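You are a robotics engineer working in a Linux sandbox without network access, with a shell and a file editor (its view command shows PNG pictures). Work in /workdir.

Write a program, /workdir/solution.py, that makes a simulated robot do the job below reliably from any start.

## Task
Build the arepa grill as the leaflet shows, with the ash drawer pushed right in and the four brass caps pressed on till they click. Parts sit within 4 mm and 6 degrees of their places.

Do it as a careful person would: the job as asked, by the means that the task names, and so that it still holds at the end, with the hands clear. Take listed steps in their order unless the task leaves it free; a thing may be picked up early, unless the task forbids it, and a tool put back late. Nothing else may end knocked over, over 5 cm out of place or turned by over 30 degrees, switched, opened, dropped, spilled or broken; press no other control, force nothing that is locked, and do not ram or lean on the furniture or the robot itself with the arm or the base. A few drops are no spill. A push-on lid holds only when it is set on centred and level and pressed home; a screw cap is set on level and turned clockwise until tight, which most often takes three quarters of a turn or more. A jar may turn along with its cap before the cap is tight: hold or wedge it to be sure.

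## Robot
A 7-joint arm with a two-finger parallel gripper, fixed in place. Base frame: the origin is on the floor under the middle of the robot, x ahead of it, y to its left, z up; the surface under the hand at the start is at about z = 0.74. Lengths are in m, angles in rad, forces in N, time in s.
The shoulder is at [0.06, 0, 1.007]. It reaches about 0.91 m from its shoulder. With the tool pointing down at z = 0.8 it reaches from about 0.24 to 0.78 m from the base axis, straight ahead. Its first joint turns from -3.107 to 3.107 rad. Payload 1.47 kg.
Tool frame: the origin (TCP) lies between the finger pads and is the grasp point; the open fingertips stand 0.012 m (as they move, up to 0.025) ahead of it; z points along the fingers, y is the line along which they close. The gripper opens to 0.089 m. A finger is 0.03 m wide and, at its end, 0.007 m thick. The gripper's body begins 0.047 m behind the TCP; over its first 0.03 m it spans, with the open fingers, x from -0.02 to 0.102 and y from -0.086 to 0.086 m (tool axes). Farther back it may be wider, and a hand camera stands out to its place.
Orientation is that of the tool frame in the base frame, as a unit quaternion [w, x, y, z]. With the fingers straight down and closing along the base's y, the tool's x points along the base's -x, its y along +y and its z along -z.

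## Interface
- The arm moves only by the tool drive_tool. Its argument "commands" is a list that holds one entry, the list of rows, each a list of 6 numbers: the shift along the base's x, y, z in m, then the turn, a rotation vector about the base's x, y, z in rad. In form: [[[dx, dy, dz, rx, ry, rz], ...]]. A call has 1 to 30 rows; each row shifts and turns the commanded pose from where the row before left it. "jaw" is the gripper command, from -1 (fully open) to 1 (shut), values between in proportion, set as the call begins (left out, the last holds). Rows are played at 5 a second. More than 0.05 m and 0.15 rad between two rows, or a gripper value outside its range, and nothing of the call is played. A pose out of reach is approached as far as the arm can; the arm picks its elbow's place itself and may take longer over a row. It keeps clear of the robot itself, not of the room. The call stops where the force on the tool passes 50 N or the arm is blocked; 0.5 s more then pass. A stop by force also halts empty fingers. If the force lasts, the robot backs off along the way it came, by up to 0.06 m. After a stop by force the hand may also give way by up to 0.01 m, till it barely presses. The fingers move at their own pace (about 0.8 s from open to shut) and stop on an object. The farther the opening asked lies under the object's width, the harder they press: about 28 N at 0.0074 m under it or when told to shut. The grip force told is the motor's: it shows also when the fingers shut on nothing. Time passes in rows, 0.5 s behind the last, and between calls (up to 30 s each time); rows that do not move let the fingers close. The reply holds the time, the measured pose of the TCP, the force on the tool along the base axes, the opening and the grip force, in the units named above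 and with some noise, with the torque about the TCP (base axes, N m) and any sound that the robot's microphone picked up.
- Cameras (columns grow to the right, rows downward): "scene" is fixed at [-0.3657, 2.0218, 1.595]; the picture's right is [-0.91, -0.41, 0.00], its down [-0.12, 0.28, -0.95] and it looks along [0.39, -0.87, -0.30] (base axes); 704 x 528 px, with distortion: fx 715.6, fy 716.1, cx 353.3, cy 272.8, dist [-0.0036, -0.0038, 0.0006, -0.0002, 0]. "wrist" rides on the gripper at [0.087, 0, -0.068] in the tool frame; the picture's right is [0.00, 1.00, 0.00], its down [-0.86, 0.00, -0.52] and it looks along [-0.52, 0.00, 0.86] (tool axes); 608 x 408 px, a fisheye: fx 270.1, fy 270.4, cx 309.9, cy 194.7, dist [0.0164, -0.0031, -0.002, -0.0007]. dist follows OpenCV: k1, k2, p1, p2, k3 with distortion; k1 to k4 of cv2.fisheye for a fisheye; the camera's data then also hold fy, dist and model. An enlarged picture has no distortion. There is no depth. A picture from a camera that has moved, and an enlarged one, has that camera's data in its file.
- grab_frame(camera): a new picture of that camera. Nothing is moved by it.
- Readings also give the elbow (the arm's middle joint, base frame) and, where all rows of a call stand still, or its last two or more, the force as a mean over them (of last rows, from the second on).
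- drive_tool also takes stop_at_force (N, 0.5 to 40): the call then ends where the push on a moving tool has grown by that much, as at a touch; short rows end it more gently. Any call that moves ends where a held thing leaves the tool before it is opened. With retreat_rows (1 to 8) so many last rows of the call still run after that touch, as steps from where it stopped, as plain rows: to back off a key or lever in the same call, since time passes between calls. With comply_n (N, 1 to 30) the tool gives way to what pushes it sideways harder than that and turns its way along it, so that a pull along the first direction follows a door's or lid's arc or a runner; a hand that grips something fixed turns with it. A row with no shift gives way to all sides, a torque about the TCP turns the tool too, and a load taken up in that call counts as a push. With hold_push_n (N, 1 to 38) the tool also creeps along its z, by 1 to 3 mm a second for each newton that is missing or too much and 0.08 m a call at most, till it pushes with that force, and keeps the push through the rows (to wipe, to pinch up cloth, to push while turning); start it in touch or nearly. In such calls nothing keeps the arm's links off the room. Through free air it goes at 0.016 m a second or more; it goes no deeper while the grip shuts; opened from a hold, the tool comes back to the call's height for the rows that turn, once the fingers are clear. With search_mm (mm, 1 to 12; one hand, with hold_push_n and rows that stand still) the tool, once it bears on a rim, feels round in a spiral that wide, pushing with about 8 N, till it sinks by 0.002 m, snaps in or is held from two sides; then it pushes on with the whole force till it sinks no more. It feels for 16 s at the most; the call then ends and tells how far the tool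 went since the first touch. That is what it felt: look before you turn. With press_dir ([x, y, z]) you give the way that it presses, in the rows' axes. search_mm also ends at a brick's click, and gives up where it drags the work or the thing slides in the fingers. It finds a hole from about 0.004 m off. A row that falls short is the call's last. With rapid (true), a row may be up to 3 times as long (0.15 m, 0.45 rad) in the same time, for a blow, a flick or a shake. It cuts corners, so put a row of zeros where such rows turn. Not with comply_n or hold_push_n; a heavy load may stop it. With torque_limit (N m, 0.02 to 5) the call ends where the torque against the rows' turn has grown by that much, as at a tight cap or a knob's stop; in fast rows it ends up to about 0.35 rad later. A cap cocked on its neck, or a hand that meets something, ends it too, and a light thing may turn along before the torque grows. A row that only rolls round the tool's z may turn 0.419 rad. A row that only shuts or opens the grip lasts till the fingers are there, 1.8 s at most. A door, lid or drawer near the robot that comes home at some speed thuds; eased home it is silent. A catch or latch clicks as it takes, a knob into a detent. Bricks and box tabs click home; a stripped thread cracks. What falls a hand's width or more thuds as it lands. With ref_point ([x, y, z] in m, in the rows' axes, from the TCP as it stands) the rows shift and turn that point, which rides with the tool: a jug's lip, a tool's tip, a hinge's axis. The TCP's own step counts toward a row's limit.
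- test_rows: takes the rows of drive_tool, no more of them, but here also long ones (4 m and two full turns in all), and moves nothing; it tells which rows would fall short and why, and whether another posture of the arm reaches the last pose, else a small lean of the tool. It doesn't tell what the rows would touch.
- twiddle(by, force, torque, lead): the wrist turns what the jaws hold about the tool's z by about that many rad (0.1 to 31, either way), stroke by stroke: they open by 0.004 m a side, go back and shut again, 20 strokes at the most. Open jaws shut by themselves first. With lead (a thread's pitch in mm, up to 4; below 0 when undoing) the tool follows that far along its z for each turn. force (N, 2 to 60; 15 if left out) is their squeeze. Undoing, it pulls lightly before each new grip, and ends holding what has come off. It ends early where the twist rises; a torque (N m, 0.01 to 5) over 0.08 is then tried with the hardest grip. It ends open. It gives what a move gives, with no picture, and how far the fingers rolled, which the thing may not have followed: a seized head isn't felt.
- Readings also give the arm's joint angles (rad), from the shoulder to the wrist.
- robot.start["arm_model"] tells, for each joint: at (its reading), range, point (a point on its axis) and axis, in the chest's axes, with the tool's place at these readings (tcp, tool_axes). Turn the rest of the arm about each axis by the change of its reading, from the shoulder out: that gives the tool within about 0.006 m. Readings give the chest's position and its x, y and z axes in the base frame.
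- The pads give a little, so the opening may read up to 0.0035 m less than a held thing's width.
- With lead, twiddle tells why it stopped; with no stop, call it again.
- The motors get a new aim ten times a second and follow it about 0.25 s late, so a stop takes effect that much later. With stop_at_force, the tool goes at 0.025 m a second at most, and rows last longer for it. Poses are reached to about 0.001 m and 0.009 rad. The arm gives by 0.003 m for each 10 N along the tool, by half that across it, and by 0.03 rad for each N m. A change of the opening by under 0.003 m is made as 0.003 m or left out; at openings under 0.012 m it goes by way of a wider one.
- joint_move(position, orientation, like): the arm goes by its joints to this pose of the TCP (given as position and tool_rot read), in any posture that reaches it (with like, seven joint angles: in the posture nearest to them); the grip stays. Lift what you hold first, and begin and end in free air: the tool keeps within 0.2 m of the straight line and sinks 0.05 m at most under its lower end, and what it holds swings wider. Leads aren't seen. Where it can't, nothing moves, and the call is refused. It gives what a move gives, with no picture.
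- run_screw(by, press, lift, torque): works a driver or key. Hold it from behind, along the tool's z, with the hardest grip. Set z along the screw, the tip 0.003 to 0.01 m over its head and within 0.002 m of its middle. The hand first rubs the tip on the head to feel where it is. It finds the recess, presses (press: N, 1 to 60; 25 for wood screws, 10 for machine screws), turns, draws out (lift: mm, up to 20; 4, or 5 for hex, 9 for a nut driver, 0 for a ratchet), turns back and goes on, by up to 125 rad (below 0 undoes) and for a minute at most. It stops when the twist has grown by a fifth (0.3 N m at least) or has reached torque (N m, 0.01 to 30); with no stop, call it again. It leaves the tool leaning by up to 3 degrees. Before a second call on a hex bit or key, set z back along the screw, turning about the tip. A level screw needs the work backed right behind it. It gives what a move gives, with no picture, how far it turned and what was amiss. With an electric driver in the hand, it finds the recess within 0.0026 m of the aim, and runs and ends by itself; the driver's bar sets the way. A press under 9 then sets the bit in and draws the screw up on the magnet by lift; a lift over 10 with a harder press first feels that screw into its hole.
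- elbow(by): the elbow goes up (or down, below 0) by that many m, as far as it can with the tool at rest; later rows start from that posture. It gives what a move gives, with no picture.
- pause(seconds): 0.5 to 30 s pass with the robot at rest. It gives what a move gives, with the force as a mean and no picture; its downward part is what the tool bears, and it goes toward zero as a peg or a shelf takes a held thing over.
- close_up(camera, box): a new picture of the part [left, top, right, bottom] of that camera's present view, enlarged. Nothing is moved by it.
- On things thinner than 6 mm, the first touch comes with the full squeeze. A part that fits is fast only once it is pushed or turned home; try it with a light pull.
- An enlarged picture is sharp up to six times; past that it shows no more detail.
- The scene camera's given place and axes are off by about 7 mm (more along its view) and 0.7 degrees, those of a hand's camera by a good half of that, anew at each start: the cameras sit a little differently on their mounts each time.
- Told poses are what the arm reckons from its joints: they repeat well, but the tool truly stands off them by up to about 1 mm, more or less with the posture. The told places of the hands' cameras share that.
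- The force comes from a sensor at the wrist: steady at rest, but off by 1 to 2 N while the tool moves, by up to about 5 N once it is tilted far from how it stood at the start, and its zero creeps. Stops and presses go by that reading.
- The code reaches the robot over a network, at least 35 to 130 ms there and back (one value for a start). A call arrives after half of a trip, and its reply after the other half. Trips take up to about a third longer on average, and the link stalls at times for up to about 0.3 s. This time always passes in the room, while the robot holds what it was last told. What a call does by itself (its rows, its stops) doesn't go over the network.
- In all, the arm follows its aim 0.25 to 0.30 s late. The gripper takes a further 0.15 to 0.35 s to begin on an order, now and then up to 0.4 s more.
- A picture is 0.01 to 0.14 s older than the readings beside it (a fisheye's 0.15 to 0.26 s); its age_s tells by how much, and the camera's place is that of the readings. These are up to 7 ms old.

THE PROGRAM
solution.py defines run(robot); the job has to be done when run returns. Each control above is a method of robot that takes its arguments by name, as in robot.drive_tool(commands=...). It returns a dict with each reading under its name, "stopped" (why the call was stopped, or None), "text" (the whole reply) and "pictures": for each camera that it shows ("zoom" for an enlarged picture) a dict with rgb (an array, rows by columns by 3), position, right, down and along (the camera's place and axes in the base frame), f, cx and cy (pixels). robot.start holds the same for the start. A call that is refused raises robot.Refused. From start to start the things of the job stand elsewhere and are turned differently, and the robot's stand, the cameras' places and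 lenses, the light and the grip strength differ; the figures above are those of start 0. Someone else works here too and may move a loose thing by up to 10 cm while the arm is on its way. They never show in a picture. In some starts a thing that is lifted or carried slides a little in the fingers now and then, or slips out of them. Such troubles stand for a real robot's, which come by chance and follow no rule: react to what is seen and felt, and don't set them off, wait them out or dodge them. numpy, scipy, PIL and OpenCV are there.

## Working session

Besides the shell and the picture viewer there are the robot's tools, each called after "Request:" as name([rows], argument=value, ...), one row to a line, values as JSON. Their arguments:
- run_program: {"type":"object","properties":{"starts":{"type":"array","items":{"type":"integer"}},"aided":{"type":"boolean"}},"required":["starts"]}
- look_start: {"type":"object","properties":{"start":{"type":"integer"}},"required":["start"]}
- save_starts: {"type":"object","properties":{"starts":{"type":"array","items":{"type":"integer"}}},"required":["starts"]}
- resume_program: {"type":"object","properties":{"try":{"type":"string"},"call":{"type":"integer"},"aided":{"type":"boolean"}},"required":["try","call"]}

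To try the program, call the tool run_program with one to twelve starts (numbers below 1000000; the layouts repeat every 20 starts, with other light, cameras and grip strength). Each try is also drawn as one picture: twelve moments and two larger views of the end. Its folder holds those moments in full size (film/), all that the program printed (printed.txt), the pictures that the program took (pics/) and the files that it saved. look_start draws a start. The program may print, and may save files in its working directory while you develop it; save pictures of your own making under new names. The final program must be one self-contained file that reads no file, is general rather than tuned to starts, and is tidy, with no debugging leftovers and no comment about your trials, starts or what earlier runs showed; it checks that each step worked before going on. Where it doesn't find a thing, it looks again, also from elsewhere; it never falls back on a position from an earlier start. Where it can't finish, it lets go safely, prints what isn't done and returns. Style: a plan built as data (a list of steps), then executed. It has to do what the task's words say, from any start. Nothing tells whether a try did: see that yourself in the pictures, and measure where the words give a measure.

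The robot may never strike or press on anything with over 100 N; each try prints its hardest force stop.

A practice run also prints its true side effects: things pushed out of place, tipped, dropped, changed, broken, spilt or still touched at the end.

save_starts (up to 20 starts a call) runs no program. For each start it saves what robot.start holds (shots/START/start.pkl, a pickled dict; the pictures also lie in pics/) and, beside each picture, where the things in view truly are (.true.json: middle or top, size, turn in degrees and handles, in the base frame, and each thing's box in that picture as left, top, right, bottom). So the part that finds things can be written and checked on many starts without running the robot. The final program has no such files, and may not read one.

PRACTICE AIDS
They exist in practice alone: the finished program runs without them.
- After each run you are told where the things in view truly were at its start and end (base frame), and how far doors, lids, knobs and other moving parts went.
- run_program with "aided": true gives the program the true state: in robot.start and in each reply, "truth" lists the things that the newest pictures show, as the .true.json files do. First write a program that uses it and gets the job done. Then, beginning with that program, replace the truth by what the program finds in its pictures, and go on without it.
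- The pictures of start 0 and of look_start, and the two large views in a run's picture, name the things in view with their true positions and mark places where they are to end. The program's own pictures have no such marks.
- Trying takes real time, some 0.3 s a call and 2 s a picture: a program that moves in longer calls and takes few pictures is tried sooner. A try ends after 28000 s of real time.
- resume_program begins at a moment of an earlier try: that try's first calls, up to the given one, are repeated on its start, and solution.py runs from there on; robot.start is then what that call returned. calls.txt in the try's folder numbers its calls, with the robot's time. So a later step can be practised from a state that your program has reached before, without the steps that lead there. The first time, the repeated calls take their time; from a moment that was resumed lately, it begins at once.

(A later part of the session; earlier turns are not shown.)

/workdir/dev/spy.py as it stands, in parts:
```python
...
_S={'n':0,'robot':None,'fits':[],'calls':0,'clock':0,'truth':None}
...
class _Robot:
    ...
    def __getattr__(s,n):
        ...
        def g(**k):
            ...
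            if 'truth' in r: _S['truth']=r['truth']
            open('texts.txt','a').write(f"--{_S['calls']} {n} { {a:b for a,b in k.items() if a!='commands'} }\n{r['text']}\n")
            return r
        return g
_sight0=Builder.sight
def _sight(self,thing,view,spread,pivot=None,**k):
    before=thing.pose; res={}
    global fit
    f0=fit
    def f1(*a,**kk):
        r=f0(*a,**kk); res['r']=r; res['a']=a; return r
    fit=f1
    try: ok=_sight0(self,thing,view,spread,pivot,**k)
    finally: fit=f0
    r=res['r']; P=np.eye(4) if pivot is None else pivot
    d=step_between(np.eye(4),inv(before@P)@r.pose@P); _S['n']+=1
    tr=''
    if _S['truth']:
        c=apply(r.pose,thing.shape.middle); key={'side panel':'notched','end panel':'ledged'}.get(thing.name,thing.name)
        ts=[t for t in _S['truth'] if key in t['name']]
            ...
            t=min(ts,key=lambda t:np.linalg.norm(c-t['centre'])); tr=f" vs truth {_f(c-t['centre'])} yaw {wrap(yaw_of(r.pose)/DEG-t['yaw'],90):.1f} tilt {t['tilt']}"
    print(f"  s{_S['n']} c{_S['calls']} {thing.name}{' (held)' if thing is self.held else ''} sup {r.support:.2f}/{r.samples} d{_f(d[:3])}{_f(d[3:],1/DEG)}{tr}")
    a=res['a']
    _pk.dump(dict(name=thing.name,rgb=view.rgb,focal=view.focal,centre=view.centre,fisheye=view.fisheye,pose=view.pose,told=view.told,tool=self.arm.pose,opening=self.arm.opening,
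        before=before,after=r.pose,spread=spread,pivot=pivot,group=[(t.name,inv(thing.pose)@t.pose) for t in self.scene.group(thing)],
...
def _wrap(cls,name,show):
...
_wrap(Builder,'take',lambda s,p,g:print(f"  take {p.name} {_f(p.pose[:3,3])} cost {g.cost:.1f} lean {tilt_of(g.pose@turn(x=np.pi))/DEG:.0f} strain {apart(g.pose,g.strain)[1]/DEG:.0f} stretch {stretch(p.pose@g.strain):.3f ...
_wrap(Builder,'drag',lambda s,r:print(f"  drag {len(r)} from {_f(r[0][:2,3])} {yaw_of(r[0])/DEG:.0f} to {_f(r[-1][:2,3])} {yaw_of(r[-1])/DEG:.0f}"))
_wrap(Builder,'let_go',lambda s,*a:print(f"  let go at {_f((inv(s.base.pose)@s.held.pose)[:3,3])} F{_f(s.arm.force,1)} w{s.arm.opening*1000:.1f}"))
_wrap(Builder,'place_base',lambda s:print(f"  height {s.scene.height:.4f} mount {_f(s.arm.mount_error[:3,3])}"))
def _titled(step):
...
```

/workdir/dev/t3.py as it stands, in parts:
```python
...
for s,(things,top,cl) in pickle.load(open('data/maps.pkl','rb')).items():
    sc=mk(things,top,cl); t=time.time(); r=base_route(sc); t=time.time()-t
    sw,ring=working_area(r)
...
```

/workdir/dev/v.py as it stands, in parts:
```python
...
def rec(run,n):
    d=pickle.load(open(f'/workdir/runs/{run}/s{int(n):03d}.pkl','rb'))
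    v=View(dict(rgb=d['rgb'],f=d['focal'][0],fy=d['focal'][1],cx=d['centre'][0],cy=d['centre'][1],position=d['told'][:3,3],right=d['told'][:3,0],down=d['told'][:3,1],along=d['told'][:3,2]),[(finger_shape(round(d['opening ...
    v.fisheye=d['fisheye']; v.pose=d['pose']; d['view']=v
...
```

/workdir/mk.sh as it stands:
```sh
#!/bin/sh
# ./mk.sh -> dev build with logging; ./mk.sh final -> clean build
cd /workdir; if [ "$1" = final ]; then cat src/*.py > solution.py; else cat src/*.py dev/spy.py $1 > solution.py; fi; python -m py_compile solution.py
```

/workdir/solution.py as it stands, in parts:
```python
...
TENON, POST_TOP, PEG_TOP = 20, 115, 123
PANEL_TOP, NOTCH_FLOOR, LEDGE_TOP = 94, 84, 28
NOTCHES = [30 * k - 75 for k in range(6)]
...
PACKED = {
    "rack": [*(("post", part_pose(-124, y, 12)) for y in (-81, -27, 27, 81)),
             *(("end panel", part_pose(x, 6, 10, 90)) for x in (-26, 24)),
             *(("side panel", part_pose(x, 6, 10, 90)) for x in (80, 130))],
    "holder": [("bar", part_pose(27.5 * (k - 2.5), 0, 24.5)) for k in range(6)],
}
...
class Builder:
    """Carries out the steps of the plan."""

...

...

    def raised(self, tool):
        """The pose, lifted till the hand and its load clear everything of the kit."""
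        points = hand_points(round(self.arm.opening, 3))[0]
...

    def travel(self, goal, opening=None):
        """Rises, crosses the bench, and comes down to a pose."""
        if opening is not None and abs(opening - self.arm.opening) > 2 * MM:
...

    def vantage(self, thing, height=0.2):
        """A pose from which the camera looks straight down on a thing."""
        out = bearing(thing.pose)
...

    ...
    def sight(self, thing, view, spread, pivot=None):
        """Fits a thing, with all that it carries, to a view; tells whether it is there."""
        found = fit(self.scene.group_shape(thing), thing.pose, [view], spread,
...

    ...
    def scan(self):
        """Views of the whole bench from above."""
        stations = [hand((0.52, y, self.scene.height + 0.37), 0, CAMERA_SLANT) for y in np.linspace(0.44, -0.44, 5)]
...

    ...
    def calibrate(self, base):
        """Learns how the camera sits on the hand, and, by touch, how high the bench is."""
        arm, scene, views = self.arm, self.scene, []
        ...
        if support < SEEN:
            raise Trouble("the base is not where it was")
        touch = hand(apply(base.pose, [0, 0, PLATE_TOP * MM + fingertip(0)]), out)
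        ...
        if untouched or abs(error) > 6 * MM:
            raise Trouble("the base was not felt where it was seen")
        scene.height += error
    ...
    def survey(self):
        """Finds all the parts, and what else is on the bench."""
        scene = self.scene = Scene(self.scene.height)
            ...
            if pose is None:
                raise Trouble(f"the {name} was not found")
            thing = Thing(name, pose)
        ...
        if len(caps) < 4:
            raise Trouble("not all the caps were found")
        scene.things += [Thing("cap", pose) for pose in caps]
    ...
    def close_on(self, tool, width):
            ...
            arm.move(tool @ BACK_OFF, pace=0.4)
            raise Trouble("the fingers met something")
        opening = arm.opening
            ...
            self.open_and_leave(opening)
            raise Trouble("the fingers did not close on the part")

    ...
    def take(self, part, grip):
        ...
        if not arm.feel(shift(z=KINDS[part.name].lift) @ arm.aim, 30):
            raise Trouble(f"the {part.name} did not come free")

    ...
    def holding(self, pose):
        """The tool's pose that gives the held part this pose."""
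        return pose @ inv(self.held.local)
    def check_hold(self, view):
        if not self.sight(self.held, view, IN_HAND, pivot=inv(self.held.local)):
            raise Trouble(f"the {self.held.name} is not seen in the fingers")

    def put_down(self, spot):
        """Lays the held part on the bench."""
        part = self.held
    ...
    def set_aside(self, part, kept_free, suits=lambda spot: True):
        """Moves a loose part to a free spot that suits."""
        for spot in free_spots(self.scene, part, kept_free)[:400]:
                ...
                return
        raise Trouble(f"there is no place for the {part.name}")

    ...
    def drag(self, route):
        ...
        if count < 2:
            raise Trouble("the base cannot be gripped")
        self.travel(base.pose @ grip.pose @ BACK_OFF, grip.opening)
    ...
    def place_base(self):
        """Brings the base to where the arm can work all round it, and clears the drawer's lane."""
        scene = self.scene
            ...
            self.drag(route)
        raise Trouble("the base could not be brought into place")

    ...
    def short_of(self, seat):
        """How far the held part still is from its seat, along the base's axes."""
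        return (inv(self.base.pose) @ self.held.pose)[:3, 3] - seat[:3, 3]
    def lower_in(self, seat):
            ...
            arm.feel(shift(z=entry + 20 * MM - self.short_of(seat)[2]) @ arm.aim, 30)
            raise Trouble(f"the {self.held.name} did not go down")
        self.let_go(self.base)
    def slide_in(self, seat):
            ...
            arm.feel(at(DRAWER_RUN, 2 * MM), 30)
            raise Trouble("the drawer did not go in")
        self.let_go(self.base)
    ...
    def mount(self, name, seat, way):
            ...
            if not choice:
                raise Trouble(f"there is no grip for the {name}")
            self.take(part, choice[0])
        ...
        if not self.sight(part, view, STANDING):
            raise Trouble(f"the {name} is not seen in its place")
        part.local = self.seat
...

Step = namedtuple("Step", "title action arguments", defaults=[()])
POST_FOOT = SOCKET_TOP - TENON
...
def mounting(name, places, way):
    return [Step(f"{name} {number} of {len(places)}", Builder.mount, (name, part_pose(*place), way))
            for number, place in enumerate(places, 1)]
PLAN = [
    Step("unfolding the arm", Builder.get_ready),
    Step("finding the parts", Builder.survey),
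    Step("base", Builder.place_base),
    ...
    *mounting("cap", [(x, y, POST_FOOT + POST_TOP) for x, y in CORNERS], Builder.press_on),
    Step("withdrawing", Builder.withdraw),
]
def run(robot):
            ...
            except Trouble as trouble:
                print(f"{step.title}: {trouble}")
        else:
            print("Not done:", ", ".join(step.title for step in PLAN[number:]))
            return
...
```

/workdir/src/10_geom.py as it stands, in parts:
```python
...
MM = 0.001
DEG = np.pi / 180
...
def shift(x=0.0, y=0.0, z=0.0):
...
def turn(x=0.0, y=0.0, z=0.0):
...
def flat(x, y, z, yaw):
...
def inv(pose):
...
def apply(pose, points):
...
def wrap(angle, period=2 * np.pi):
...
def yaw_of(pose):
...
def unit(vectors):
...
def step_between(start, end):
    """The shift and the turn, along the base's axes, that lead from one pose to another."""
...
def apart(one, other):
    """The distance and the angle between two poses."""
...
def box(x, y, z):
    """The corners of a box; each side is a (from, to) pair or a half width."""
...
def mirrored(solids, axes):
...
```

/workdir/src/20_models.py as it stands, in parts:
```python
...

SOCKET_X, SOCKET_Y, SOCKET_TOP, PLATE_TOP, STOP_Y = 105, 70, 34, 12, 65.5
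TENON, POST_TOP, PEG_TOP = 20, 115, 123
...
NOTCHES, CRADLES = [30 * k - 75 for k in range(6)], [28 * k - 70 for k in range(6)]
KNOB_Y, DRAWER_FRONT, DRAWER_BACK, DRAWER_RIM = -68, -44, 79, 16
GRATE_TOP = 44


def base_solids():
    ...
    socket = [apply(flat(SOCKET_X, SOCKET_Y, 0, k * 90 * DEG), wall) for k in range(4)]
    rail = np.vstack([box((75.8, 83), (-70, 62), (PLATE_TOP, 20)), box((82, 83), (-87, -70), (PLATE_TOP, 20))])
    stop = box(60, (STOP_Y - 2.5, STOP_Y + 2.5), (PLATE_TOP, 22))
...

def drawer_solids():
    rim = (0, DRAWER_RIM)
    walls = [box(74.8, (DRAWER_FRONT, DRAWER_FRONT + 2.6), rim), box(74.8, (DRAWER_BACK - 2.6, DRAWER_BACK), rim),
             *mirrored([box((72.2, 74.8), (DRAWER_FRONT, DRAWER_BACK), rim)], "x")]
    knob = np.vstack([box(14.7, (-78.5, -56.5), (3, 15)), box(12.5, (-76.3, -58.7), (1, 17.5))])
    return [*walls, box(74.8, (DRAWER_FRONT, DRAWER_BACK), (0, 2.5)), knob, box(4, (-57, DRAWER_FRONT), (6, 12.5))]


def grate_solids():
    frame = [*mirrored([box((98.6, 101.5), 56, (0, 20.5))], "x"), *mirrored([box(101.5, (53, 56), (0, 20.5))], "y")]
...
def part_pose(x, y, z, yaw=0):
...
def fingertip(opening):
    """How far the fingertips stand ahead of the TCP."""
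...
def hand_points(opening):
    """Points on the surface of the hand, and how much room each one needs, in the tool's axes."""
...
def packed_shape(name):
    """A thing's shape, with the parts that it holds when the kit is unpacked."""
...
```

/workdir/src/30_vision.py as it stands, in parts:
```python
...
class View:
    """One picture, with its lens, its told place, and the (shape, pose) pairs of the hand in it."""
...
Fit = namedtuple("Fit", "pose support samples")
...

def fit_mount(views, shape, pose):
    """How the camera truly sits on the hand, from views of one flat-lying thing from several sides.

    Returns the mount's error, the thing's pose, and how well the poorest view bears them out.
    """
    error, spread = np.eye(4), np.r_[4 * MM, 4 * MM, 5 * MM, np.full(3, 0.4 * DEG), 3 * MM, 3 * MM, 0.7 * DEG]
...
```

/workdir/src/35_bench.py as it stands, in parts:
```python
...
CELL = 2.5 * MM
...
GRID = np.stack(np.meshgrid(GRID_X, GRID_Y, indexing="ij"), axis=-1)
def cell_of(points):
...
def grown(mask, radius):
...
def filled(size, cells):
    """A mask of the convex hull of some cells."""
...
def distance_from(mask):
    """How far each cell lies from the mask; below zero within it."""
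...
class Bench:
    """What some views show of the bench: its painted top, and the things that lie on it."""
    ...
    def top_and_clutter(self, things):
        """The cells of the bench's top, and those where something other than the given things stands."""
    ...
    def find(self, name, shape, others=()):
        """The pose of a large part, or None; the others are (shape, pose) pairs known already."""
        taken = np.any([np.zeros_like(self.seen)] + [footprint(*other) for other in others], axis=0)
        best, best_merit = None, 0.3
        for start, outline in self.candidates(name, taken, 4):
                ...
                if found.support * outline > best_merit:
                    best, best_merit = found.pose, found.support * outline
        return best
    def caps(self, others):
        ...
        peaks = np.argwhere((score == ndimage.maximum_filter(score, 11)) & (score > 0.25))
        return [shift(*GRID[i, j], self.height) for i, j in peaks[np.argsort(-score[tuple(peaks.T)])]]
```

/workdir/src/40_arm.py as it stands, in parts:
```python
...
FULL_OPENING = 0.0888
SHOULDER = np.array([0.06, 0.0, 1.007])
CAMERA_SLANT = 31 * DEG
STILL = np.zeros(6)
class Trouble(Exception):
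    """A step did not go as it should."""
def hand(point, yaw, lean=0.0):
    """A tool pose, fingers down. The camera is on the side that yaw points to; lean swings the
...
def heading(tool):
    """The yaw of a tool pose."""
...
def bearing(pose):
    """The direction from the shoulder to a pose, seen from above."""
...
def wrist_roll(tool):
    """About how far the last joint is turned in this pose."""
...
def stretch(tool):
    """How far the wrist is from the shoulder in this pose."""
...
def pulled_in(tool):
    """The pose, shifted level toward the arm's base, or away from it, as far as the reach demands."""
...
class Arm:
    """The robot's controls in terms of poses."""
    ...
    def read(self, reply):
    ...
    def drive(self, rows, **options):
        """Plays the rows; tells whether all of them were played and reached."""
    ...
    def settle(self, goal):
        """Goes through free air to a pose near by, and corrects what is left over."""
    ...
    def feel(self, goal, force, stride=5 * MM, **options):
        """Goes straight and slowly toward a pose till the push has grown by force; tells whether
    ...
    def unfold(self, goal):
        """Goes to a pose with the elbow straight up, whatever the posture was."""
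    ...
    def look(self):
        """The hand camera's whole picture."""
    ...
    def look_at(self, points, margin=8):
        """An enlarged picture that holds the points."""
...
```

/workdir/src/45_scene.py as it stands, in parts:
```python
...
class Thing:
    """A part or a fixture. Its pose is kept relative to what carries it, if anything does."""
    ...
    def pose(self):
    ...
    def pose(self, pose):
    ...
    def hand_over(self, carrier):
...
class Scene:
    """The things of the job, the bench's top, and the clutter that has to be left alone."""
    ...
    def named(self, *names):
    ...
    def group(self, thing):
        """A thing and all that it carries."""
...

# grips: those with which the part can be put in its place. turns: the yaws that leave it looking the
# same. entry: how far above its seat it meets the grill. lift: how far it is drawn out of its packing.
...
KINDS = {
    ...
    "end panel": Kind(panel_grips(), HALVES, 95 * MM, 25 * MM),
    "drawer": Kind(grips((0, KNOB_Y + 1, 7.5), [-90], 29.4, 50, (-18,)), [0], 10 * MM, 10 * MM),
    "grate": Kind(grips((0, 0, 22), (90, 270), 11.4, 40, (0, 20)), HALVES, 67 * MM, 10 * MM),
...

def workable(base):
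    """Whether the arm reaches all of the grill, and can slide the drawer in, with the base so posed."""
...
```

View /workdir/pics/m.png

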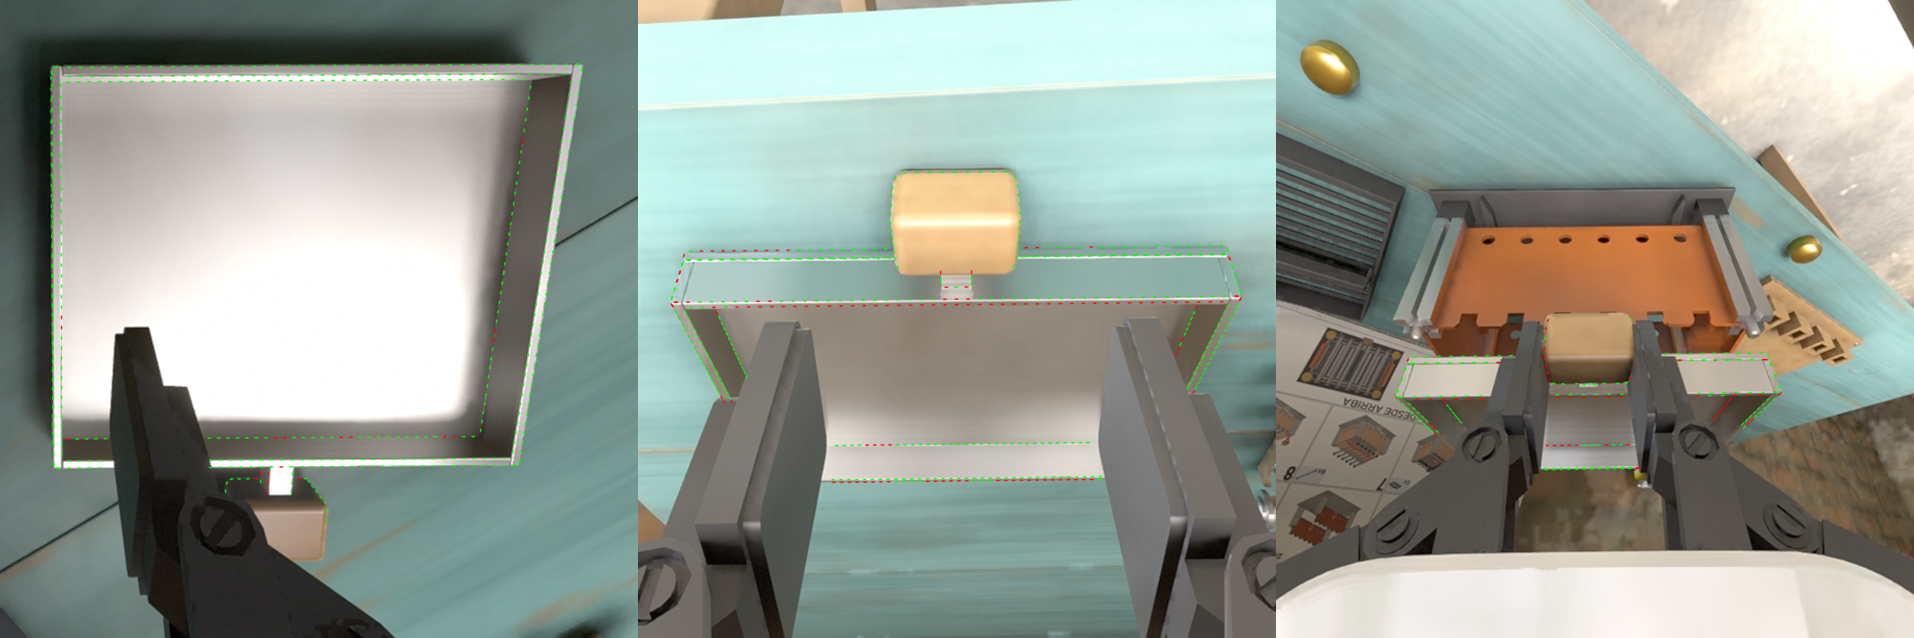

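```bash
cd /workdir && python - <<'E'
p='src/20_models.py'; s=open(p).read()
a=s.index('def drawer_solids'); b=s.index('def grate_solids')
s=s[:a]+'''def drawer_solids():
    length, wall = (DRAWER_FRONT, DRAWER_BACK), (3, DRAWER_RIM)
    walls = [box(74.8, (DRAWER_FRONT + 0.2, DRAWER_FRONT + 2.8), wall), box(74.8, (DRAWER_BACK - 2.8, DRAWER_BACK - 0.2), wall),
             *mirrored([box((72.2, 74.8), (DRAWER_FRONT + 0.2, DRAWER_BACK - 0.2), wall)], "x")]
    knob = np.vstack([box(15 - x, 11 - y, 8.7 - z) for x, y, z in ((0, 3, 3), (3, 0, 3), (3, 3, 0), (1.2, 1.2, 1.2))])
    return [*walls, box(75, length, (0, 3)), knob + (0, KNOB_Y, 10.3), box(4, (-58, DRAWER_FRONT), (7, 13))]


'''+s[b:]
s=s.replace("KNOB_Y, DRAWER_FRONT, DRAWER_BACK, DRAWER_RIM = -68, -44, 79, 16","KNOB_Y, DRAWER_FRONT, DRAWER_BACK, DRAWER_RIM = -68, -45, 79, 16.9")
s=s.replace("SOCKET_X, SOCKET_Y, SOCKET_TOP, PLATE_TOP, STOP_Y = 105, 70, 34, 12, 65.5","SOCKET_X, SOCKET_Y, SOCKET_TOP, PLATE_TOP, STOP_Y, RAIL_X = 105, 70, 34, 12, 65.5, 79.4")
s=s.replace("box((75.8, 83), (-70, 62), (PLATE_TOP, 20))","box((RAIL_X - 3.6, RAIL_X + 3.6), (-70, 62), (PLATE_TOP, 20))")
s=s.replace("GRATE_TOP = 44\n","CAP_TOP = 18\n")
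open(p,'w').write(s)

p='src/30_vision.py'; s=open(p).read()
s=s.replace("\n\n\n\ndef fit_mount","\n\n\ndef fit_mount")
open(p,'w').write(s)

p='src/45_scene.py'; s=open(p).read()
s=s.replace('''grips((0, KNOB_Y + 1, 7.5), [-90], 29.4, 50, (-18,))''','''grips((0, KNOB_Y - 5, 7.5), [-90], 30, 50, (-18,))''')
s=s.replace('''# grips: those with which''','''def rib_grips(sense):
    """Grips on the ribs of the base. A pinch does to slide it (sense 0) but not to turn it; for that the
    fingers stay apart, and bear on the rib from either side like a spanner."""
    found = []
    for middle, along, width in (((0, STOP_Y), 0, 5), ((RAIL_X, 0), 90, 7.2), ((-RAIL_X, 0), 90, 7.2)):
        for yaw, offset in itertools.product((along, along + 180), [0] if sense else range(-40, 41, 20)):
            point = apply(flat(*middle, PLATE_TOP + 2, along * DEG), [offset, 0, 0])
            if sense:
                bearing_on, loose = grips(point, (yaw + 66 * sense, yaw + 48 * sense), 70, 70)
                found.append(bearing_on._replace(strain=loose.pose))
            else:
                found += grips(point, [yaw], width, 26)
    return found


# grips: those with which''')
a=s.index('def workable')
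s=s[:a]+'''def workable(base, spare=0):
    """Whether the arm reaches all of the grill, and can slide the drawer in, with the base so posed."""
    knob = base @ DRAWER_SEAT @ KINDS["drawer"].grips[0].pose
    entry = base @ shift(y=-DRAWER_RUN, z=0.06) @ DRAWER_SEAT @ KINDS["drawer"].grips[0].pose
    corners = apply(base, box(SOCKET_X, SOCKET_Y, (240, 240))[::2] * MM)
    return (max(abs(wrist_roll(knob)), abs(wrist_roll(entry))) < (160 - 7 * spare) * DEG
            and 0.17 + 0.01 * spare < stretch(entry) < 0.6
            and all(stretch(hand(corner, 0)) < 0.62 - 0.01 * spare for corner in corners))


SENSES = (None, 0, 1, -1)


def shortest_ways(allowed, toll, start):
    """The cost of the way from start to each allowed (yaw, x, y) cell, and the node before each node.

    Each cell has a node for each of the SENSES: let go, being slid, being turned left, or right."""
    count = len(toll)
    nodes, cells = np.full(allowed.shape, -1), np.arange(count)
    nodes[allowed] = cells
    links = []
    for layer, sense in list(enumerate(SENSES))[1:]:
        first = layer * count
        links += [(np.full(count, 0.1), cells, first + cells), (np.full(count, 0.1), first + cells, cells)]
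        for move in itertools.product([sense], (-1, 0, 1), (-1, 0, 1)):
            origin = np.roll(nodes, move, axis=(0, 1, 2))[allowed]
            linked = np.flatnonzero(origin >= 0)
            length = np.linalg.norm(np.multiply(move, (8, 5, 5))) * MM
            links.append((length * toll[linked], first + origin[linked], first + linked))
    lengths, *ends = map(np.concatenate, zip(*links))
    graph = sparse.csr_matrix((lengths, ends), shape=(len(SENSES) * count,) * 2)
    way, before = csgraph.dijkstra(graph, indices=nodes[start], return_predecessors=True)
    return way[:count], before


def base_route(scene):
    """The legs, each a sense and a list of poses, by which the base is brought to where it can be built
    up with the drawer's lane free.

    The route keeps off what is fixed. Caps and the grate are gone round where that is cheap."""
    base = scene.named("base")[0]
    about = [thing for thing in scene.things if thing not in scene.group(base)]
    yaws = yaw_of(base.pose) + np.arange(0, 360, 5) * DEG
    fixed = scene.cover([thing for thing in about if thing.name not in ("cap", "grate")])
    fixed = np.minimum(distance_from(fixed), scene.to_clutter - 10 * MM)
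    grate = distance_from(scene.cover([thing for thing in about if thing.name == "grate"]))
    room, inland = least_under(fixed, BASE_AREA, yaws), scene.to_edge[::2, ::2]
    start = (0, *np.rint((base.pose[:2, 3] - COARSE[0, 0]) / (2 * CELL)).astype(int))
    allowed = ((room > min(room[start], 3 * MM) - 3 * MM) & (inland > min(0.09, inland[start[1:]] - 5 * MM))
               & (np.linalg.norm(COARSE - base.pose[:2, 3], axis=2) < 0.22))
    k, i, j = np.nonzero(allowed)
    places, angles = COARSE[i, j] - COARSE[start[1:]] + base.pose[:2, 3], yaws[k]

    def lack(field, area, wanted):
        return np.clip(1 - least_under(field, area, yaws)[allowed] / wanted, 0, 1) ** 2

    def caps_near(area, wanted):
        count = 0
        for cap in (thing for thing in about if thing.name == "cap"):
            local = ((cap.pose[:2, 3] - places) @ [1, 1j]) * np.exp(-1j * angles)
            local = np.column_stack([local.real, local.imag])
            gap = np.linalg.norm(local - np.clip(local, area[0, :2], area[-1, :2]), axis=1)
            count = count + np.clip((wanted - gap) / (12 * MM) + 1, 0, 1)
        return count

    toll = (1 + 25 * np.clip(1 - room[allowed] / 0.02, 0, 1.5) ** 2 + 6 * caps_near(BASE_AREA, 0.022)
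            + 8 * lack(grate, BASE_AREA, 0.02))
    way, before = shortest_ways(allowed, toll, start)
    unfit = (6 * lack(fixed, BASE_AREA, 0.025) + 12 * lack(fixed, LANE_AREA, 0.025)
             + 8 * lack(scene.to_clutter, BASE_AREA, 0.075) + 6 * lack(scene.to_edge, BASE_AREA, 0.015)
             + 0.5 * (caps_near(BASE_AREA, 0.056) + caps_near(LANE_AREA, 0.022))
             + lack(grate, BASE_AREA, 0.02) + lack(grate, LANE_AREA, 0.02) + 0.5 * (way > 0))
    goals = np.flatnonzero((np.abs(wrap(angles + 90 * DEG)) < 70 * DEG) & np.isfinite(way))
    for node in goals[np.argsort((way + unfit)[goals])]:
        if workable(flat(*places[node], scene.height, angles[node]), spare=way[node] > 0):
            path, legs = [node], []
            while before[path[0]] >= 0:
                path.insert(0, before[path[0]])
            for sense, leg in itertools.groupby(path, lambda node: SENSES[node // len(way)]):
                cells = np.array(list(leg)) % len(way)
                steps = np.pad(np.column_stack([places[cells], np.unwrap(angles[cells])]), ((2, 2), (0, 0)), mode="edge")
                steps = ndimage.gaussian_filter1d(steps, 1.2, axis=0)
                legs.append((sense, [flat(x, y, scene.height, yaw) for x, y, yaw in steps]))
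            return legs[1::2]
    raise Trouble("there is no room to build the grill")


def working_area(route):
    """The cells that the base sweeps along some poses, and those that the hand needs round the last."""
    def area(pose, points):
        return filled(GRID.shape[:2], cell_of(apply(pose, points)))

    swept = grown(np.any([area(pose, BASE_AREA) for pose in route], axis=0) | area(route[-1], LANE_AREA), 6 * MM)
    return swept, grown(area(route[-1], BASE_AREA), 40 * MM)
'''
open(p,'w').write(s)

p='dev/t3.py'; s=open(p).read()
s=s.replace("r=base_route(sc); t=time.time()-t","legs=base_route(sc); t=time.time()-t; r=[sc.named('base')[0].pose]+[p for _,l in legs for p in l]; print([(a,len(l),(step_between(l[0],l[-1])[[0,1,5]]*[1e3,1e3,57.3]).round().tolist()) for a,l in legs])")
open(p,'w').write(s)
E
python dev/t3.py
```

```text
[(1, 15, [40.0, -20.0, 50.0])]
0 16 [0.562 0.022] -111 [] 2.9s
[(-1, 39, [-30.0, 10.0, -170.0])]
2 40 [ 0.577 -0.076] -79 ['cap'] 3.0s
[(1, 26, [50.0, -5.0, 105.0])]
5 27 [ 0.568 -0.077] -76 ['grate', 'cap'] 3.2s
[(1, 16, [-25.0, 0.0, 55.0])]
7 17 [ 0.586 -0.113] -82 ['cap'] 2.4s
[(0, 21, [60.0, -35.0, 0.0]), (1, 23, [25.0, -40.0, 90.0])]
8 45 [ 0.577 -0.132] -85 ['grate', 'cap'] 2.4s
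[(1, 21, [-65.0, 10.0, 80.0])]
13 22 [ 0.595 -0.024] -113 ['cap'] 2.8s
```

View /workdir/pics/m.png

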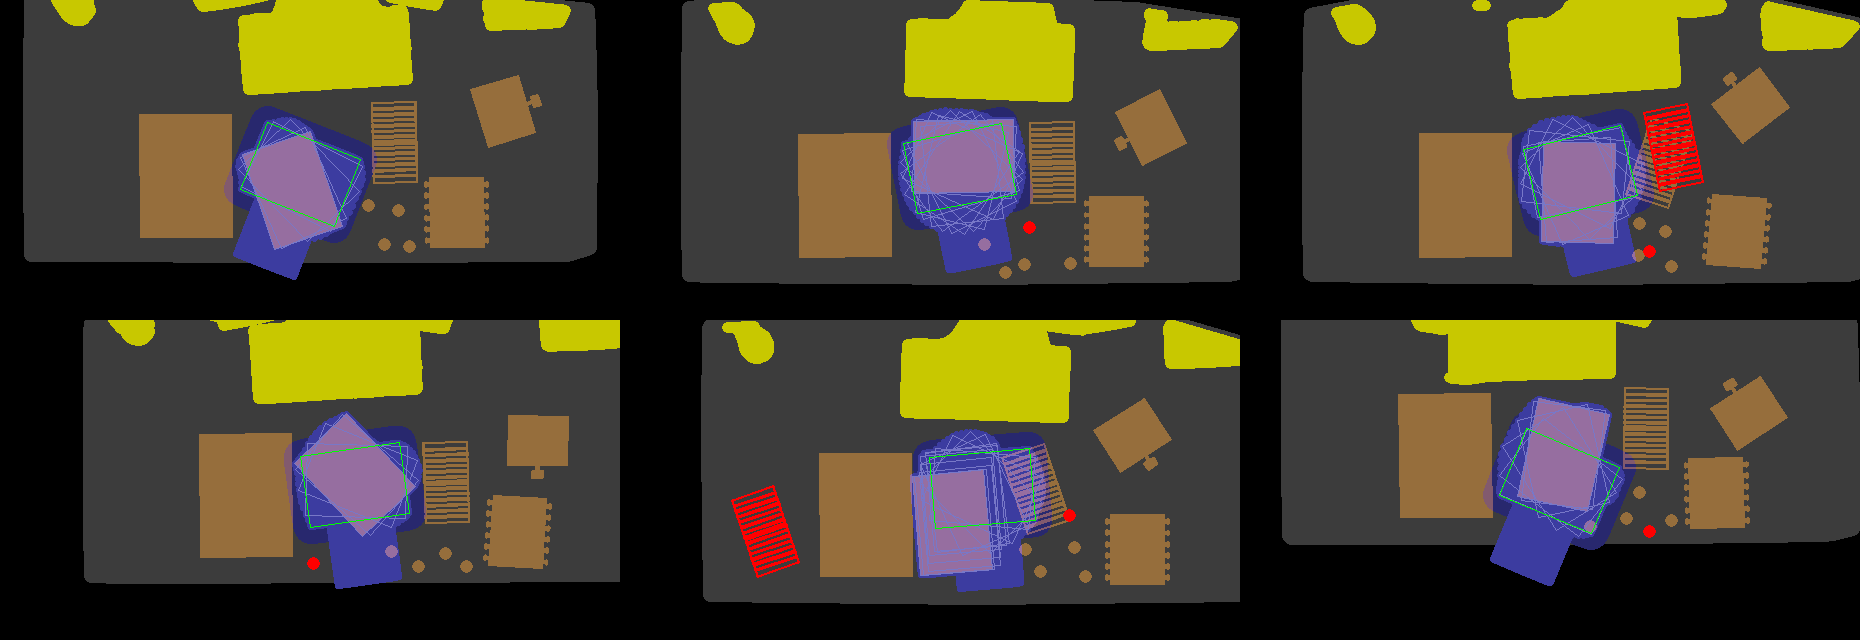

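```bash
cd /workdir && cat > src/50_job.py <<'E'

# -------------------------------------------------------------------------------------- the job

BENCH_HEIGHT = 0.74
CRUISE = 0.165
SEEN, PLAINLY_SEEN = 0.42, 0.66
DRAWER_PUSH = grips((0, -93.3, 5), [-90], 0, 0, (-18,))[0].pose
CAP_PUSH = grips((0, 0, CAP_TOP), [0], 0, 0)[0].pose


def spreads(*rows):
    """Expected shifts (millimetres) and turns (degrees) of a thing: the usual ones, then wider ones."""
    return np.array(rows) * np.repeat([MM, DEG], 3)


FROM_ABOVE = spreads([7, 7, 0, 0, 0, 3.5], [16, 16, 0, 0, 0, 8])
UNDERFOOT = spreads([2.5, 2.5, 0, 0, 0, 1.2], [8, 8, 0, 0, 0, 4])
LYING = spreads([4, 4, 1, 0, 0, 2], [12, 12, 1, 0, 0, 6])
STANDING = spreads([3, 3, 0.7, 1.2, 0.7, 1.5], [5, 5, 3, 3, 2, 3])
CRADLED = spreads([0.8, 1.5, 0.3, 0, 0, 0.3], [2, 3, 1, 0.5, 0, 1])
IN_HAND = spreads([2.5, 0.7, 2, 0.7, 2.5, 0.7], [7, 0.7, 7, 1, 8, 1])
AT_REST = {"post": STANDING, "side panel": STANDING, "end panel": STANDING, "bar": CRADLED,
           "drawer": LYING, "grate": LYING, "cap": LYING * [1, 1, 1, 0, 0, 0]}


class Builder:
    """Carries out the steps of the plan."""

    def __init__(self, robot):
        self.arm, self.scene = Arm(robot), Scene(BENCH_HEIGHT)
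        self.base = self.held = self.held_by = self.taken_from = self.seat = None
        self.fitted = []

    # ------------------------------------------------------------------------------ getting about

    def raised(self, tool):
        """The pose, lifted till the hand and its load clear everything of the kit."""
        points = hand_points(round(self.arm.opening, 3))[0]
        if self.held:
            points = np.vstack([points, apply(self.held.local, self.held.shape.corners)])
        return pulled_in(shift(z=max(self.scene.height + CRUISE - apply(tool, points)[:, 2].min(), 0)) @ tool)

    def travel(self, goal, opening=None):
        """Rises, crosses the bench, and comes down to a pose."""
        if opening is not None and abs(opening - self.arm.opening) > 2 * MM:
            self.arm.move(self.raised(self.arm.aim))
        self.arm.move(self.raised(self.arm.aim), self.raised(goal), goal, opening=opening)

    def vantage(self, thing, height=0.22):
        """A pose from which the camera looks straight down on a thing."""
        out = bearing(thing.pose)
        return pulled_in(hand(apply(flat(*thing.pose[:2, 3], self.scene.height, out), [-0.07, 0, height]), out, CAMERA_SLANT))

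    # ------------------------------------------------------------------------------------ looking

    def sight(self, thing, view, choices, pivot=None):
        """Fits a thing, with all that it carries, to a view; tells whether it is there."""
        shape, others = self.scene.group_shape(thing), self.scene.solids(without=self.scene.group(thing))
        best = Fit(thing.pose, 0.0, 0)
        for spread in choices:
            if best.support < PLAINLY_SEEN:
                found = fit(shape, thing.pose, [view], spread, others, pivot)
                best = found if found.support > best.support + 0.08 else best
        if best.support > SEEN:
            thing.pose = best.pose
        return best.support > SEEN

    def close_up(self, thing, margin=8):
        return self.arm.look_at(np.vstack([other.corners() for other in self.scene.group(thing)]), margin)

    def glance(self, thing):
        """Whether a thing lies on the bench about where it was, as seen from here."""
        thing.pose = flat(*thing.pose[:2, 3], self.scene.height, yaw_of(thing.pose))
        return self.sight(thing, self.close_up(thing, 14), FROM_ABOVE)

    def inspect(self, thing):
        """The same, as seen from right above it."""
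        self.travel(self.vantage(thing, 0.26 if thing is self.base and self.fitted else 0.22), FULL_OPENING)
        return self.glance(thing)

    def scan(self):
        """Views of the whole bench from above."""
        stations = [hand((0.52, y, self.scene.height + 0.37), 0, CAMERA_SLANT) for y in np.linspace(0.44, -0.44, 5)]
        views = []
        for station in stations if self.arm.pose[1, 3] > 0 else stations[::-1]:
            self.travel(station, FULL_OPENING)
            views.append(self.arm.look())
        return views

    def locate(self, thing):
        """Finds a thing on the bench: where it was, else round about, else anywhere."""
        if self.inspect(thing):
            return
        last, others = thing.pose, self.scene.solids(without=self.scene.group(thing))
        for look_round in (lambda: [self.arm.look()], self.scan):
            bench = Bench(look_round(), self.scene.height)
            found = bench.caps(others) if thing.name == "cap" else bench.find(thing.name, self.scene.group_shape(thing), others)
            for thing.pose in sorted(found, key=lambda pose: apart(pose, last)[0])[:3]:
                if self.inspect(thing):
                    return
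        thing.pose = last
        raise Trouble(f"the {thing.name} was not found")

    def look_round_base(self):
        """Makes sure of where the base is, and of the loose parts near it."""
        self.locate(self.base)
        near = [part for part in self.scene.named("grate", "cap", "drawer")
                if part.carrier is None and apart(part.pose, self.base.pose)[0] < 0.3]
        for part in [part for part in near if not self.glance(part)]:
            self.locate(part)

    def get_ready(self):
        arm = self.arm
        arm.move(pulled_in(shift(z=max(self.scene.height + 0.35 - arm.pose[2, 3], 0)) @ arm.pose))
        arm.unfold(hand((0.45, arm.pose[1, 3], self.scene.height + 0.37), 0))

    def calibrate(self):
        """Learns how the camera sits on the hand, and, by touch, how high the bench is."""
        arm, base, views = self.arm, self.base, []
        out = bearing(base.pose)
        for yaw, lean in ((-90 * DEG, 0), (0, 0), (90 * DEG, 0), (0, CAMERA_SLANT)):
            spot = apply(flat(*base.pose[:3, 3], out + yaw), [-0.02 - 0.04 * lean, 0, 0.22 - 0.05 * lean])
            self.travel(pulled_in(hand(spot, out + yaw, lean)), FULL_OPENING)
            views.append(self.close_up(base, 14))
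        _, base.pose, support = fit_mount(views, base.shape, base.pose)
        if support < SEEN:
            raise Trouble("the base is not where it was")
        touch = hand(apply(base.pose, [0, 0, PLATE_TOP * MM + fingertip(0)]), out)
        self.travel(shift(z=40 * MM) @ touch, 0.0)
        untouched = arm.feel(shift(z=-7 * MM) @ touch, 4, stride=2.5 * MM)
        error = arm.pose[2, 3] - touch[2, 3]
        arm.move(shift(z=40 * MM) @ touch)
        if untouched or abs(error) > 6 * MM:
            raise Trouble("the base was not felt where it was seen")
        self.scene.height += error
        arm.mount_error, base.pose, _ = fit_mount(views, base.shape, shift(z=error) @ base.pose)

    def survey(self):
        """Finds all the parts, and what else is on the bench."""
        scene = self.scene = Scene(self.scene.height)

        def add(name):
            for pose in bench.find(name, packed_shape(name), scene.solids()):
                thing = Thing(name, pose)
                scene.things += [thing, *(Thing(part, pose @ place, thing) for part, place in PACKED.get(name, ()))]
                return thing
            raise Trouble(f"the {name} was not found")

        views = self.scan()
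        bench = Bench(views, scene.height)
        self.base = add("base")
        self.calibrate()
        for view in views:
            view.pose = view.told @ self.arm.mount_error
        bench = Bench(views, scene.height)
        found = [add(name) for name in ("rack", "grate", "drawer", "holder")]
        caps = bench.caps(scene.solids())[:4]
        if len(caps) < 4:
            raise Trouble("not all the caps were found")
        scene.things += [Thing("cap", pose) for pose in caps]
        top, clutter = bench.top_and_clutter(scene.solids())
        scene.to_edge, scene.to_clutter = distance_from(~top), distance_from(clutter)
        for thing in found:
            self.locate(thing)

    # ------------------------------------------------------------------------ taking and leaving

    def reach_in(self, tool):
        """Brings the open fingers from just behind a pose to it."""
        self.arm.settle(tool @ BACK_OFF)
        if not self.arm.feel(tool, 8):
            self.arm.move(tool @ BACK_OFF, pace=0.4)
            raise Trouble("the fingers met something")

    def pinch(self, grip):
        self.arm.grip(0)
        if not 0.4 * grip.width < self.arm.opening or abs(self.arm.opening - grip.width) > 4 * MM:
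            self.open_and_leave(grip)
            raise Trouble("the fingers did not close on the part")

    def open_and_leave(self, grip):
        self.arm.grip(min(max(grip.opening, self.arm.opening + 8 * MM), FULL_OPENING))
        self.arm.move(pulled_in(self.arm.aim @ BACK_OFF), pace=0.4)

    def take(self, part, grip):
        arm = self.arm
        self.travel(part.pose @ grip.strain @ BACK_OFF, grip.opening)
        if not self.sight(part, self.close_up(part), AT_REST[part.name]):
            self.locate(part.carrier or part)
            raise Trouble(f"the {part.name} was not where it had been")
        self.reach_in(part.pose @ grip.strain)
        self.pinch(grip)
        self.held, self.held_by, self.taken_from = part, grip, part.pose
        part.carrier, part.local = arm, inv(grip.pose)
        if not arm.feel(shift(z=KINDS[part.name].lift) @ arm.aim, 30):
            raise Trouble(f"the {part.name} did not come free")

    def let_go(self, carrier=None):
        self.held.hand_over(carrier)
        self.held = None
        self.open_and_leave(self.held_by)

    def holding(self, pose):
        """The tool's pose that gives the held part this pose."""
        return pose @ inv(self.held.local)

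    def check_hold(self, view):
        if not self.sight(self.held, view, IN_HAND, pivot=inv(self.held.local)):
            raise Trouble(f"the {self.held.name} is not seen in the fingers")

    def put_down(self, spot):
        """Lays the held part on the bench."""
        part = self.held
        self.travel(self.holding(shift(z=30 * MM) @ spot))
        self.arm.feel(self.holding(shift(z=-4 * MM) @ spot), 4)
        self.let_go()
        part.pose = spot

    def set_aside(self, part, kept_free, suits=lambda spot: True):
        """Moves a loose part to a free spot that suits."""
        for spot in free_spots(self.scene, part, kept_free)[:400]:
            choice = suits(spot) and choose_grip(self.scene, part, CARRYING_GRIPS[part.name], [spot])
            if choice:
                self.take(part, choice[0])
                self.put_down(spot)
                self.locate(part)
                return
        raise Trouble(f"there is no place for the {part.name}")

    # ----------------------------------------------------------------------------------- the base

    def clear_way(self, route):
        """Moves loose parts out of the way of the base, of the drawer, and of the hand."""
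        swept, beside = working_area(route)
        for part in self.scene.named("grate", "cap"):
            if part.carrier is None and (self.scene.cover([part]) & (swept | beside if part.name == "cap" else swept)).any():
                self.set_aside(part, swept | beside)

    def drag(self, sense, leg):
        """Draws the base along a leg of its route, as far as one grip allows."""
        arm, base, scene = self.arm, self.base, self.scene
        others, way = scene.solids(without=scene.group(base)), unit(leg[-1][:3, 3] - leg[0][:3, 3])

        def merit(grip):
            tools = [pose @ grip.pose for pose in leg]
            free = list(itertools.takewhile(lambda tool: usable(scene, grip, tool, others, 0), tools))
            lever = 0 if sense else np.cross(way, tools[0][:3, 3] - leg[0][:3, 3])[2]
            return len(free) - 20 * abs(lever) - 0.1 * max(abs(wrist_roll(tool)) for tool in tools), grip, free

        options = [merit(grip) for grip in rib_grips(sense) if usable(scene, grip, base.pose @ grip.strain, scene.solids(), 0)]
        _, grip, tools = max(options, key=lambda option: option[0], default=(0, None, []))
        if len(tools) < 3:
            raise Trouble("the base cannot be gripped")
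        self.travel(base.pose @ grip.strain @ BACK_OFF, grip.opening)
        if not self.sight(base, self.close_up(base), UNDERFOOT):
            return
        self.reach_in(base.pose @ grip.strain)
        if not sense:
            self.pinch(grip)
        for tool in tools[:1]:
            arm.feel(tool, 35)
        arm.drive([step_between(*pair) / 2 for pair in zip([arm.aim, *tools], tools) for _ in range(2)] + [STILL] * 3, stop_at_force=35)
        moved = arm.pose @ inv(grip.pose)
        base.pose = flat(*moved[:2, 3], scene.height, yaw_of(moved))
        if sense:
            arm.feel(arm.aim @ inv(grip.pose) @ grip.strain, 15)
        self.open_and_leave(grip)

    def place_base(self):
        """Brings the base to where the arm can work all round it, and clears the drawer's lane."""
        for _ in range(8):
            self.look_round_base()
            legs = base_route(self.scene)
            self.clear_way([self.base.pose, *(pose for _, leg in legs for pose in leg)])
            if not legs:
                return
            self.drag(*legs[0])
        raise Trouble("the base could not be brought into place")

    def clear_lane(self):
        self.look_round_base()
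        self.clear_way([self.base.pose])

    # ---------------------------------------------------------------------------- fitting a part

    def at(self, seat, out=0.0, height=0.0):
        """The tool's pose that holds the part so far out of, and above, its seat."""
        return self.holding(self.base.pose @ shift(y=-out, z=height) @ seat)

    def short_of(self, seat):
        """How far the held part still is from its seat, along the base's axes."""
        return (inv(self.base.pose) @ self.held.pose)[:3, 3] - seat[:3, 3]

    def line_up(self, seat, out, height):
        """Carries the held part to a pose off its seat, and sights it and the grill there."""
        part, base = self.held, self.base
        self.travel(self.at(seat, out, height))
        around = np.vstack([apply(base.pose @ seat, part.shape.corners), part.corners()])
        view = self.arm.look_at(np.vstack([around + side for side in box(25, 25, 0) * MM]))
        self.check_hold(view)
        if not self.sight(base, view, UNDERFOOT, pivot=shift(*seat[:3, 3])):
            raise Trouble("the base is not where it was")

    def lower_in(self, seat, play=None):
        """Lowers the held part into its seat, and lets go if it ends no more than play above it."""
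        arm, entry = self.arm, KINDS[self.held.name].entry
        self.line_up(seat, 0, entry + 20 * MM)
        arm.settle(self.at(seat, height=entry + 10 * MM))
        arm.feel(self.at(seat, height=-6 * MM), 10, stride=4 * MM)
        short = self.short_of(seat)[2]
        if short > (play or min(0.4 * entry, 7 * MM)):
            arm.feel(shift(z=entry + 20 * MM - short) @ arm.aim, 30)
            raise Trouble(f"the {self.held.name} did not go down")
        self.let_go(self.base)

    def push(self, contact, way, run, force):
        """Pushes with shut fingers, from so far before the pose where they should meet resistance;
        tells how far before it they did."""
        arm, start = self.arm, shift(*-run * way) @ contact
        arm.move(start @ BACK_OFF, opening=0.0, pace=0.5)
        arm.move(start, pace=0.4)
        arm.feel(shift(*0.02 * way) @ contact, force, stride=2 * MM)
        short = (contact[:3, 3] - arm.pose[:3, 3]) @ way
        arm.move(start, start @ BACK_OFF, pace=0.4)
        return short

    def slide_in(self, seat):
        arm = self.arm
        self.line_up(seat, 60 * MM, CRUISE)
        arm.move(self.at(seat, DRAWER_RUN + 20 * MM, CRUISE), self.at(seat, DRAWER_RUN + 20 * MM, 30 * MM), pace=0.7)
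        arm.settle(self.at(seat, DRAWER_RUN, 15 * MM))
        arm.feel(self.at(seat, DRAWER_RUN, 1 * MM), 4)
        arm.feel(self.at(seat, 6 * MM, 1 * MM), 10)
        short = -self.short_of(seat)[1]
        if short > 25 * MM:
            arm.feel(self.at(seat, DRAWER_RUN + 20 * MM, 2 * MM), 30)
            raise Trouble("the drawer did not go in")
        self.let_go(self.base)
        self.push(self.base.pose @ seat @ DRAWER_PUSH, self.base.pose[:3, 1], short + 12 * MM, 10)

    def press_on(self, seat):
        self.lower_in(seat, 6.5 * MM)
        contact = hand(apply(self.base.pose @ seat, CAP_PUSH[:3, 3]), heading(self.arm.aim))
        self.push(contact, np.array([0, 0, -1.0]), 12 * MM, 40)

    def fetch(self, name, seat):
        """Takes the nearest spare part of that name with a grip that also serves at its seat."""
        scene, kind = self.scene, KINDS[name]
        part = min((part for part in scene.named(name) if part not in self.fitted),
                   key=lambda part: (part.carrier is not self.base, np.linalg.norm(part.pose[:2, 3] - SHOULDER[:2])))
        goals = [self.base.pose @ seat @ turn(z=angle * DEG) for angle in kind.turns]
        if not choose_grip(scene, part, kind.grips, goals) and part.carrier is None:
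            self.set_aside(part, np.any(working_area([self.base.pose]), axis=0),
                           lambda spot: choose_grip(scene, part, kind.grips, goals, spot))
        choice = choose_grip(scene, part, kind.grips, goals)
        if not choice:
            raise Trouble(f"there is no grip for the {name}")
        self.seat = inv(self.base.pose) @ choice[1]
        self.take(part, choice[0])

    def mount(self, name, seat, way):
        """Fits a part in the given way, and checks by sight that it sits in its place."""
        if not self.held:
            self.fetch(name, seat)
        part = self.held
        way(self, self.seat)
        part.local = self.seat
        if self.arm.opening < self.held_by.width:
            self.arm.grip(self.held_by.opening)
        seen = self.sight(part, self.close_up(part), AT_REST[name])
        distance, angle = apart(part.local, self.seat)
        if not seen or distance > 4 * MM or angle > 5 * DEG:
            raise Trouble(f"the {name} is not seen in its place")
        part.local = self.seat
        self.fitted.append(part)

    def withdraw(self):
        self.inspect(self.base)


Step = namedtuple("Step", "title action arguments", defaults=[()])
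POST_FOOT = SOCKET_TOP - TENON
CORNERS = [(x, y) for y in (SOCKET_Y, -SOCKET_Y) for x in (-SOCKET_X, SOCKET_X)]


def mounting(name, places, way):
    return [Step(f"{name} {number} of {len(places)}", Builder.mount, (name, part_pose(*place), way))
            for number, place in enumerate(places, 1)]


PLAN = [
    Step("unfolding the arm", Builder.get_ready),
    Step("finding the parts", Builder.survey),
    Step("base", Builder.place_base),
    *mounting("post", [(x, y, POST_FOOT) for x, y in CORNERS], Builder.lower_in),
    *mounting("side panel", [(0, y, SOCKET_TOP) for y in (SOCKET_Y, -SOCKET_Y)], Builder.lower_in),
    *mounting("end panel", [(x, 0, SOCKET_TOP, 90) for x in (-SOCKET_X, SOCKET_X)], Builder.lower_in),
    Step("clearing the drawer's lane", Builder.clear_lane),
    *mounting("drawer", [(0, STOP_Y - 2.5 - DRAWER_BACK, PLATE_TOP)], Builder.slide_in),
    *mounting("grate", [(0, 0, SOCKET_TOP + LEDGE_TOP)], Builder.lower_in),
    *mounting("bar", [(x, 0, SOCKET_TOP + NOTCH_FLOOR + 5) for x in NOTCHES], Builder.lower_in),
    *mounting("cap", [(x, y, POST_FOOT + POST_TOP) for x, y in CORNERS], Builder.press_on),
    Step("withdrawing", Builder.withdraw),
]


def run(robot):
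    builder = Builder(robot)
    for number, step in enumerate(PLAN):
        for _ in range(3):
            try:
                step.action(builder, *step.arguments)
                break
            except Trouble as trouble:
                print(f"{step.title}: {trouble}")
        else:
            print("Not done:", ", ".join(step.title for step in PLAN[number:]))
            return
E
python - <<'E'
p='/workdir/src/35_bench.py'; s=open(p).read()
s=s.replace('''"""The pose of a large part, or None; the others are (shape, pose) pairs known already."""''','''"""The pose of a large part, in a list that is empty if it isn't there; the others are (shape, pose)
        pairs that are known already."""''')
s=s.replace("best, best_merit = None, 0.3","best, best_merit = [], 0.3").replace("best, best_merit = found.pose, found.support * outline","best, best_merit = [found.pose], found.support * outline")
s=s.replace('''        return [shift(*GRID[i, j], self.height) for i, j in peaks[np.argsort(-score[tuple(peaks.T)])]]''','''        return [shift(*GRID[i, j], self.height) for i, j in peaks[np.argsort(-score[tuple(peaks.T)])]
                if np.linalg.norm(GRID[i, j] - SHOULDER[:2]) < 0.85]''')
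open(p,'w').write(s)
p='/workdir/dev/spy.py'; s=open(p).read()
a=s.index('_sight0=Builder.sight'); b=s.index("    tr=''")
s=s[:a]+'''_sight0=Builder.sight
def _sight(self,thing,view,spread,pivot=None,**k):
    before=thing.pose; rs=[]
    global fit
    f0=fit
    def f1(*a,**kk):
        r=f0(*a,**kk); rs.append(r); return r
    fit=f1
    try: ok=_sight0(self,thing,view,spread,pivot,**k)
    finally: fit=f0
    r=min(rs,key=lambda r:np.abs(r.pose-thing.pose).sum()) if ok else max(rs,key=lambda r:r.support)
    P=np.eye(4) if pivot is None else pivot
    d=step_between(np.eye(4),inv(before@P)@r.pose@P); _S['n']+=1
'''+s[b:]
s=s.replace("sup {r.support:.2f}/{r.samples}","sup {'>'.join('%.2f'%x.support for x in rs)}/{r.samples}{'' if ok else ' UNSEEN'}").replace("    a=res['a']\n","")
s=s.replace('''lambda s,r:print(f"  drag {len(r)}''','''lambda s,k,r:print(f"  drag {k} {len(r)}''')
s=s.replace("_wrap(Builder,'place_base'","""_push0=Builder.push
def _push(self,*a):
    r=_push0(self,*a); print(f"  push short {r*1000:.1f}"); return r
Builder.push=_push
_wrap(Builder,'place_base'""")
s=s.replace("_pk.dump(dict(name=thing.name,rgb=view.rgb,","_pk.dump(dict(name=thing.name,rgb=cv2.imencode('.jpg',view.rgb,[1,97])[1],")
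s=s.replace("            open('texts.txt','a')","""            for w in ('click','thud','crack','heard','sound'):
                if w in r['text'].lower(): print(f"    c{_S['calls']} SOUND",[l for l in r['text'].splitlines() if w in l.lower()]); break
            open('texts.txt','a')""")
open(p,'w').write(s)
p='/workdir/dev/v.py'; s=open(p).read()
s=s.replace("    v=View(dict(","    if d['rgb'].ndim<3: d['rgb']=cv2.imdecode(d['rgb'],1)\n    v=View(dict(")
open(p,'w').write(s)
E
./mk.sh && df -h /workdir | tail -1 && du -sh runs
```

```text
/dev/vda        252G  1.9G   80G   3% /
414M	runs
```

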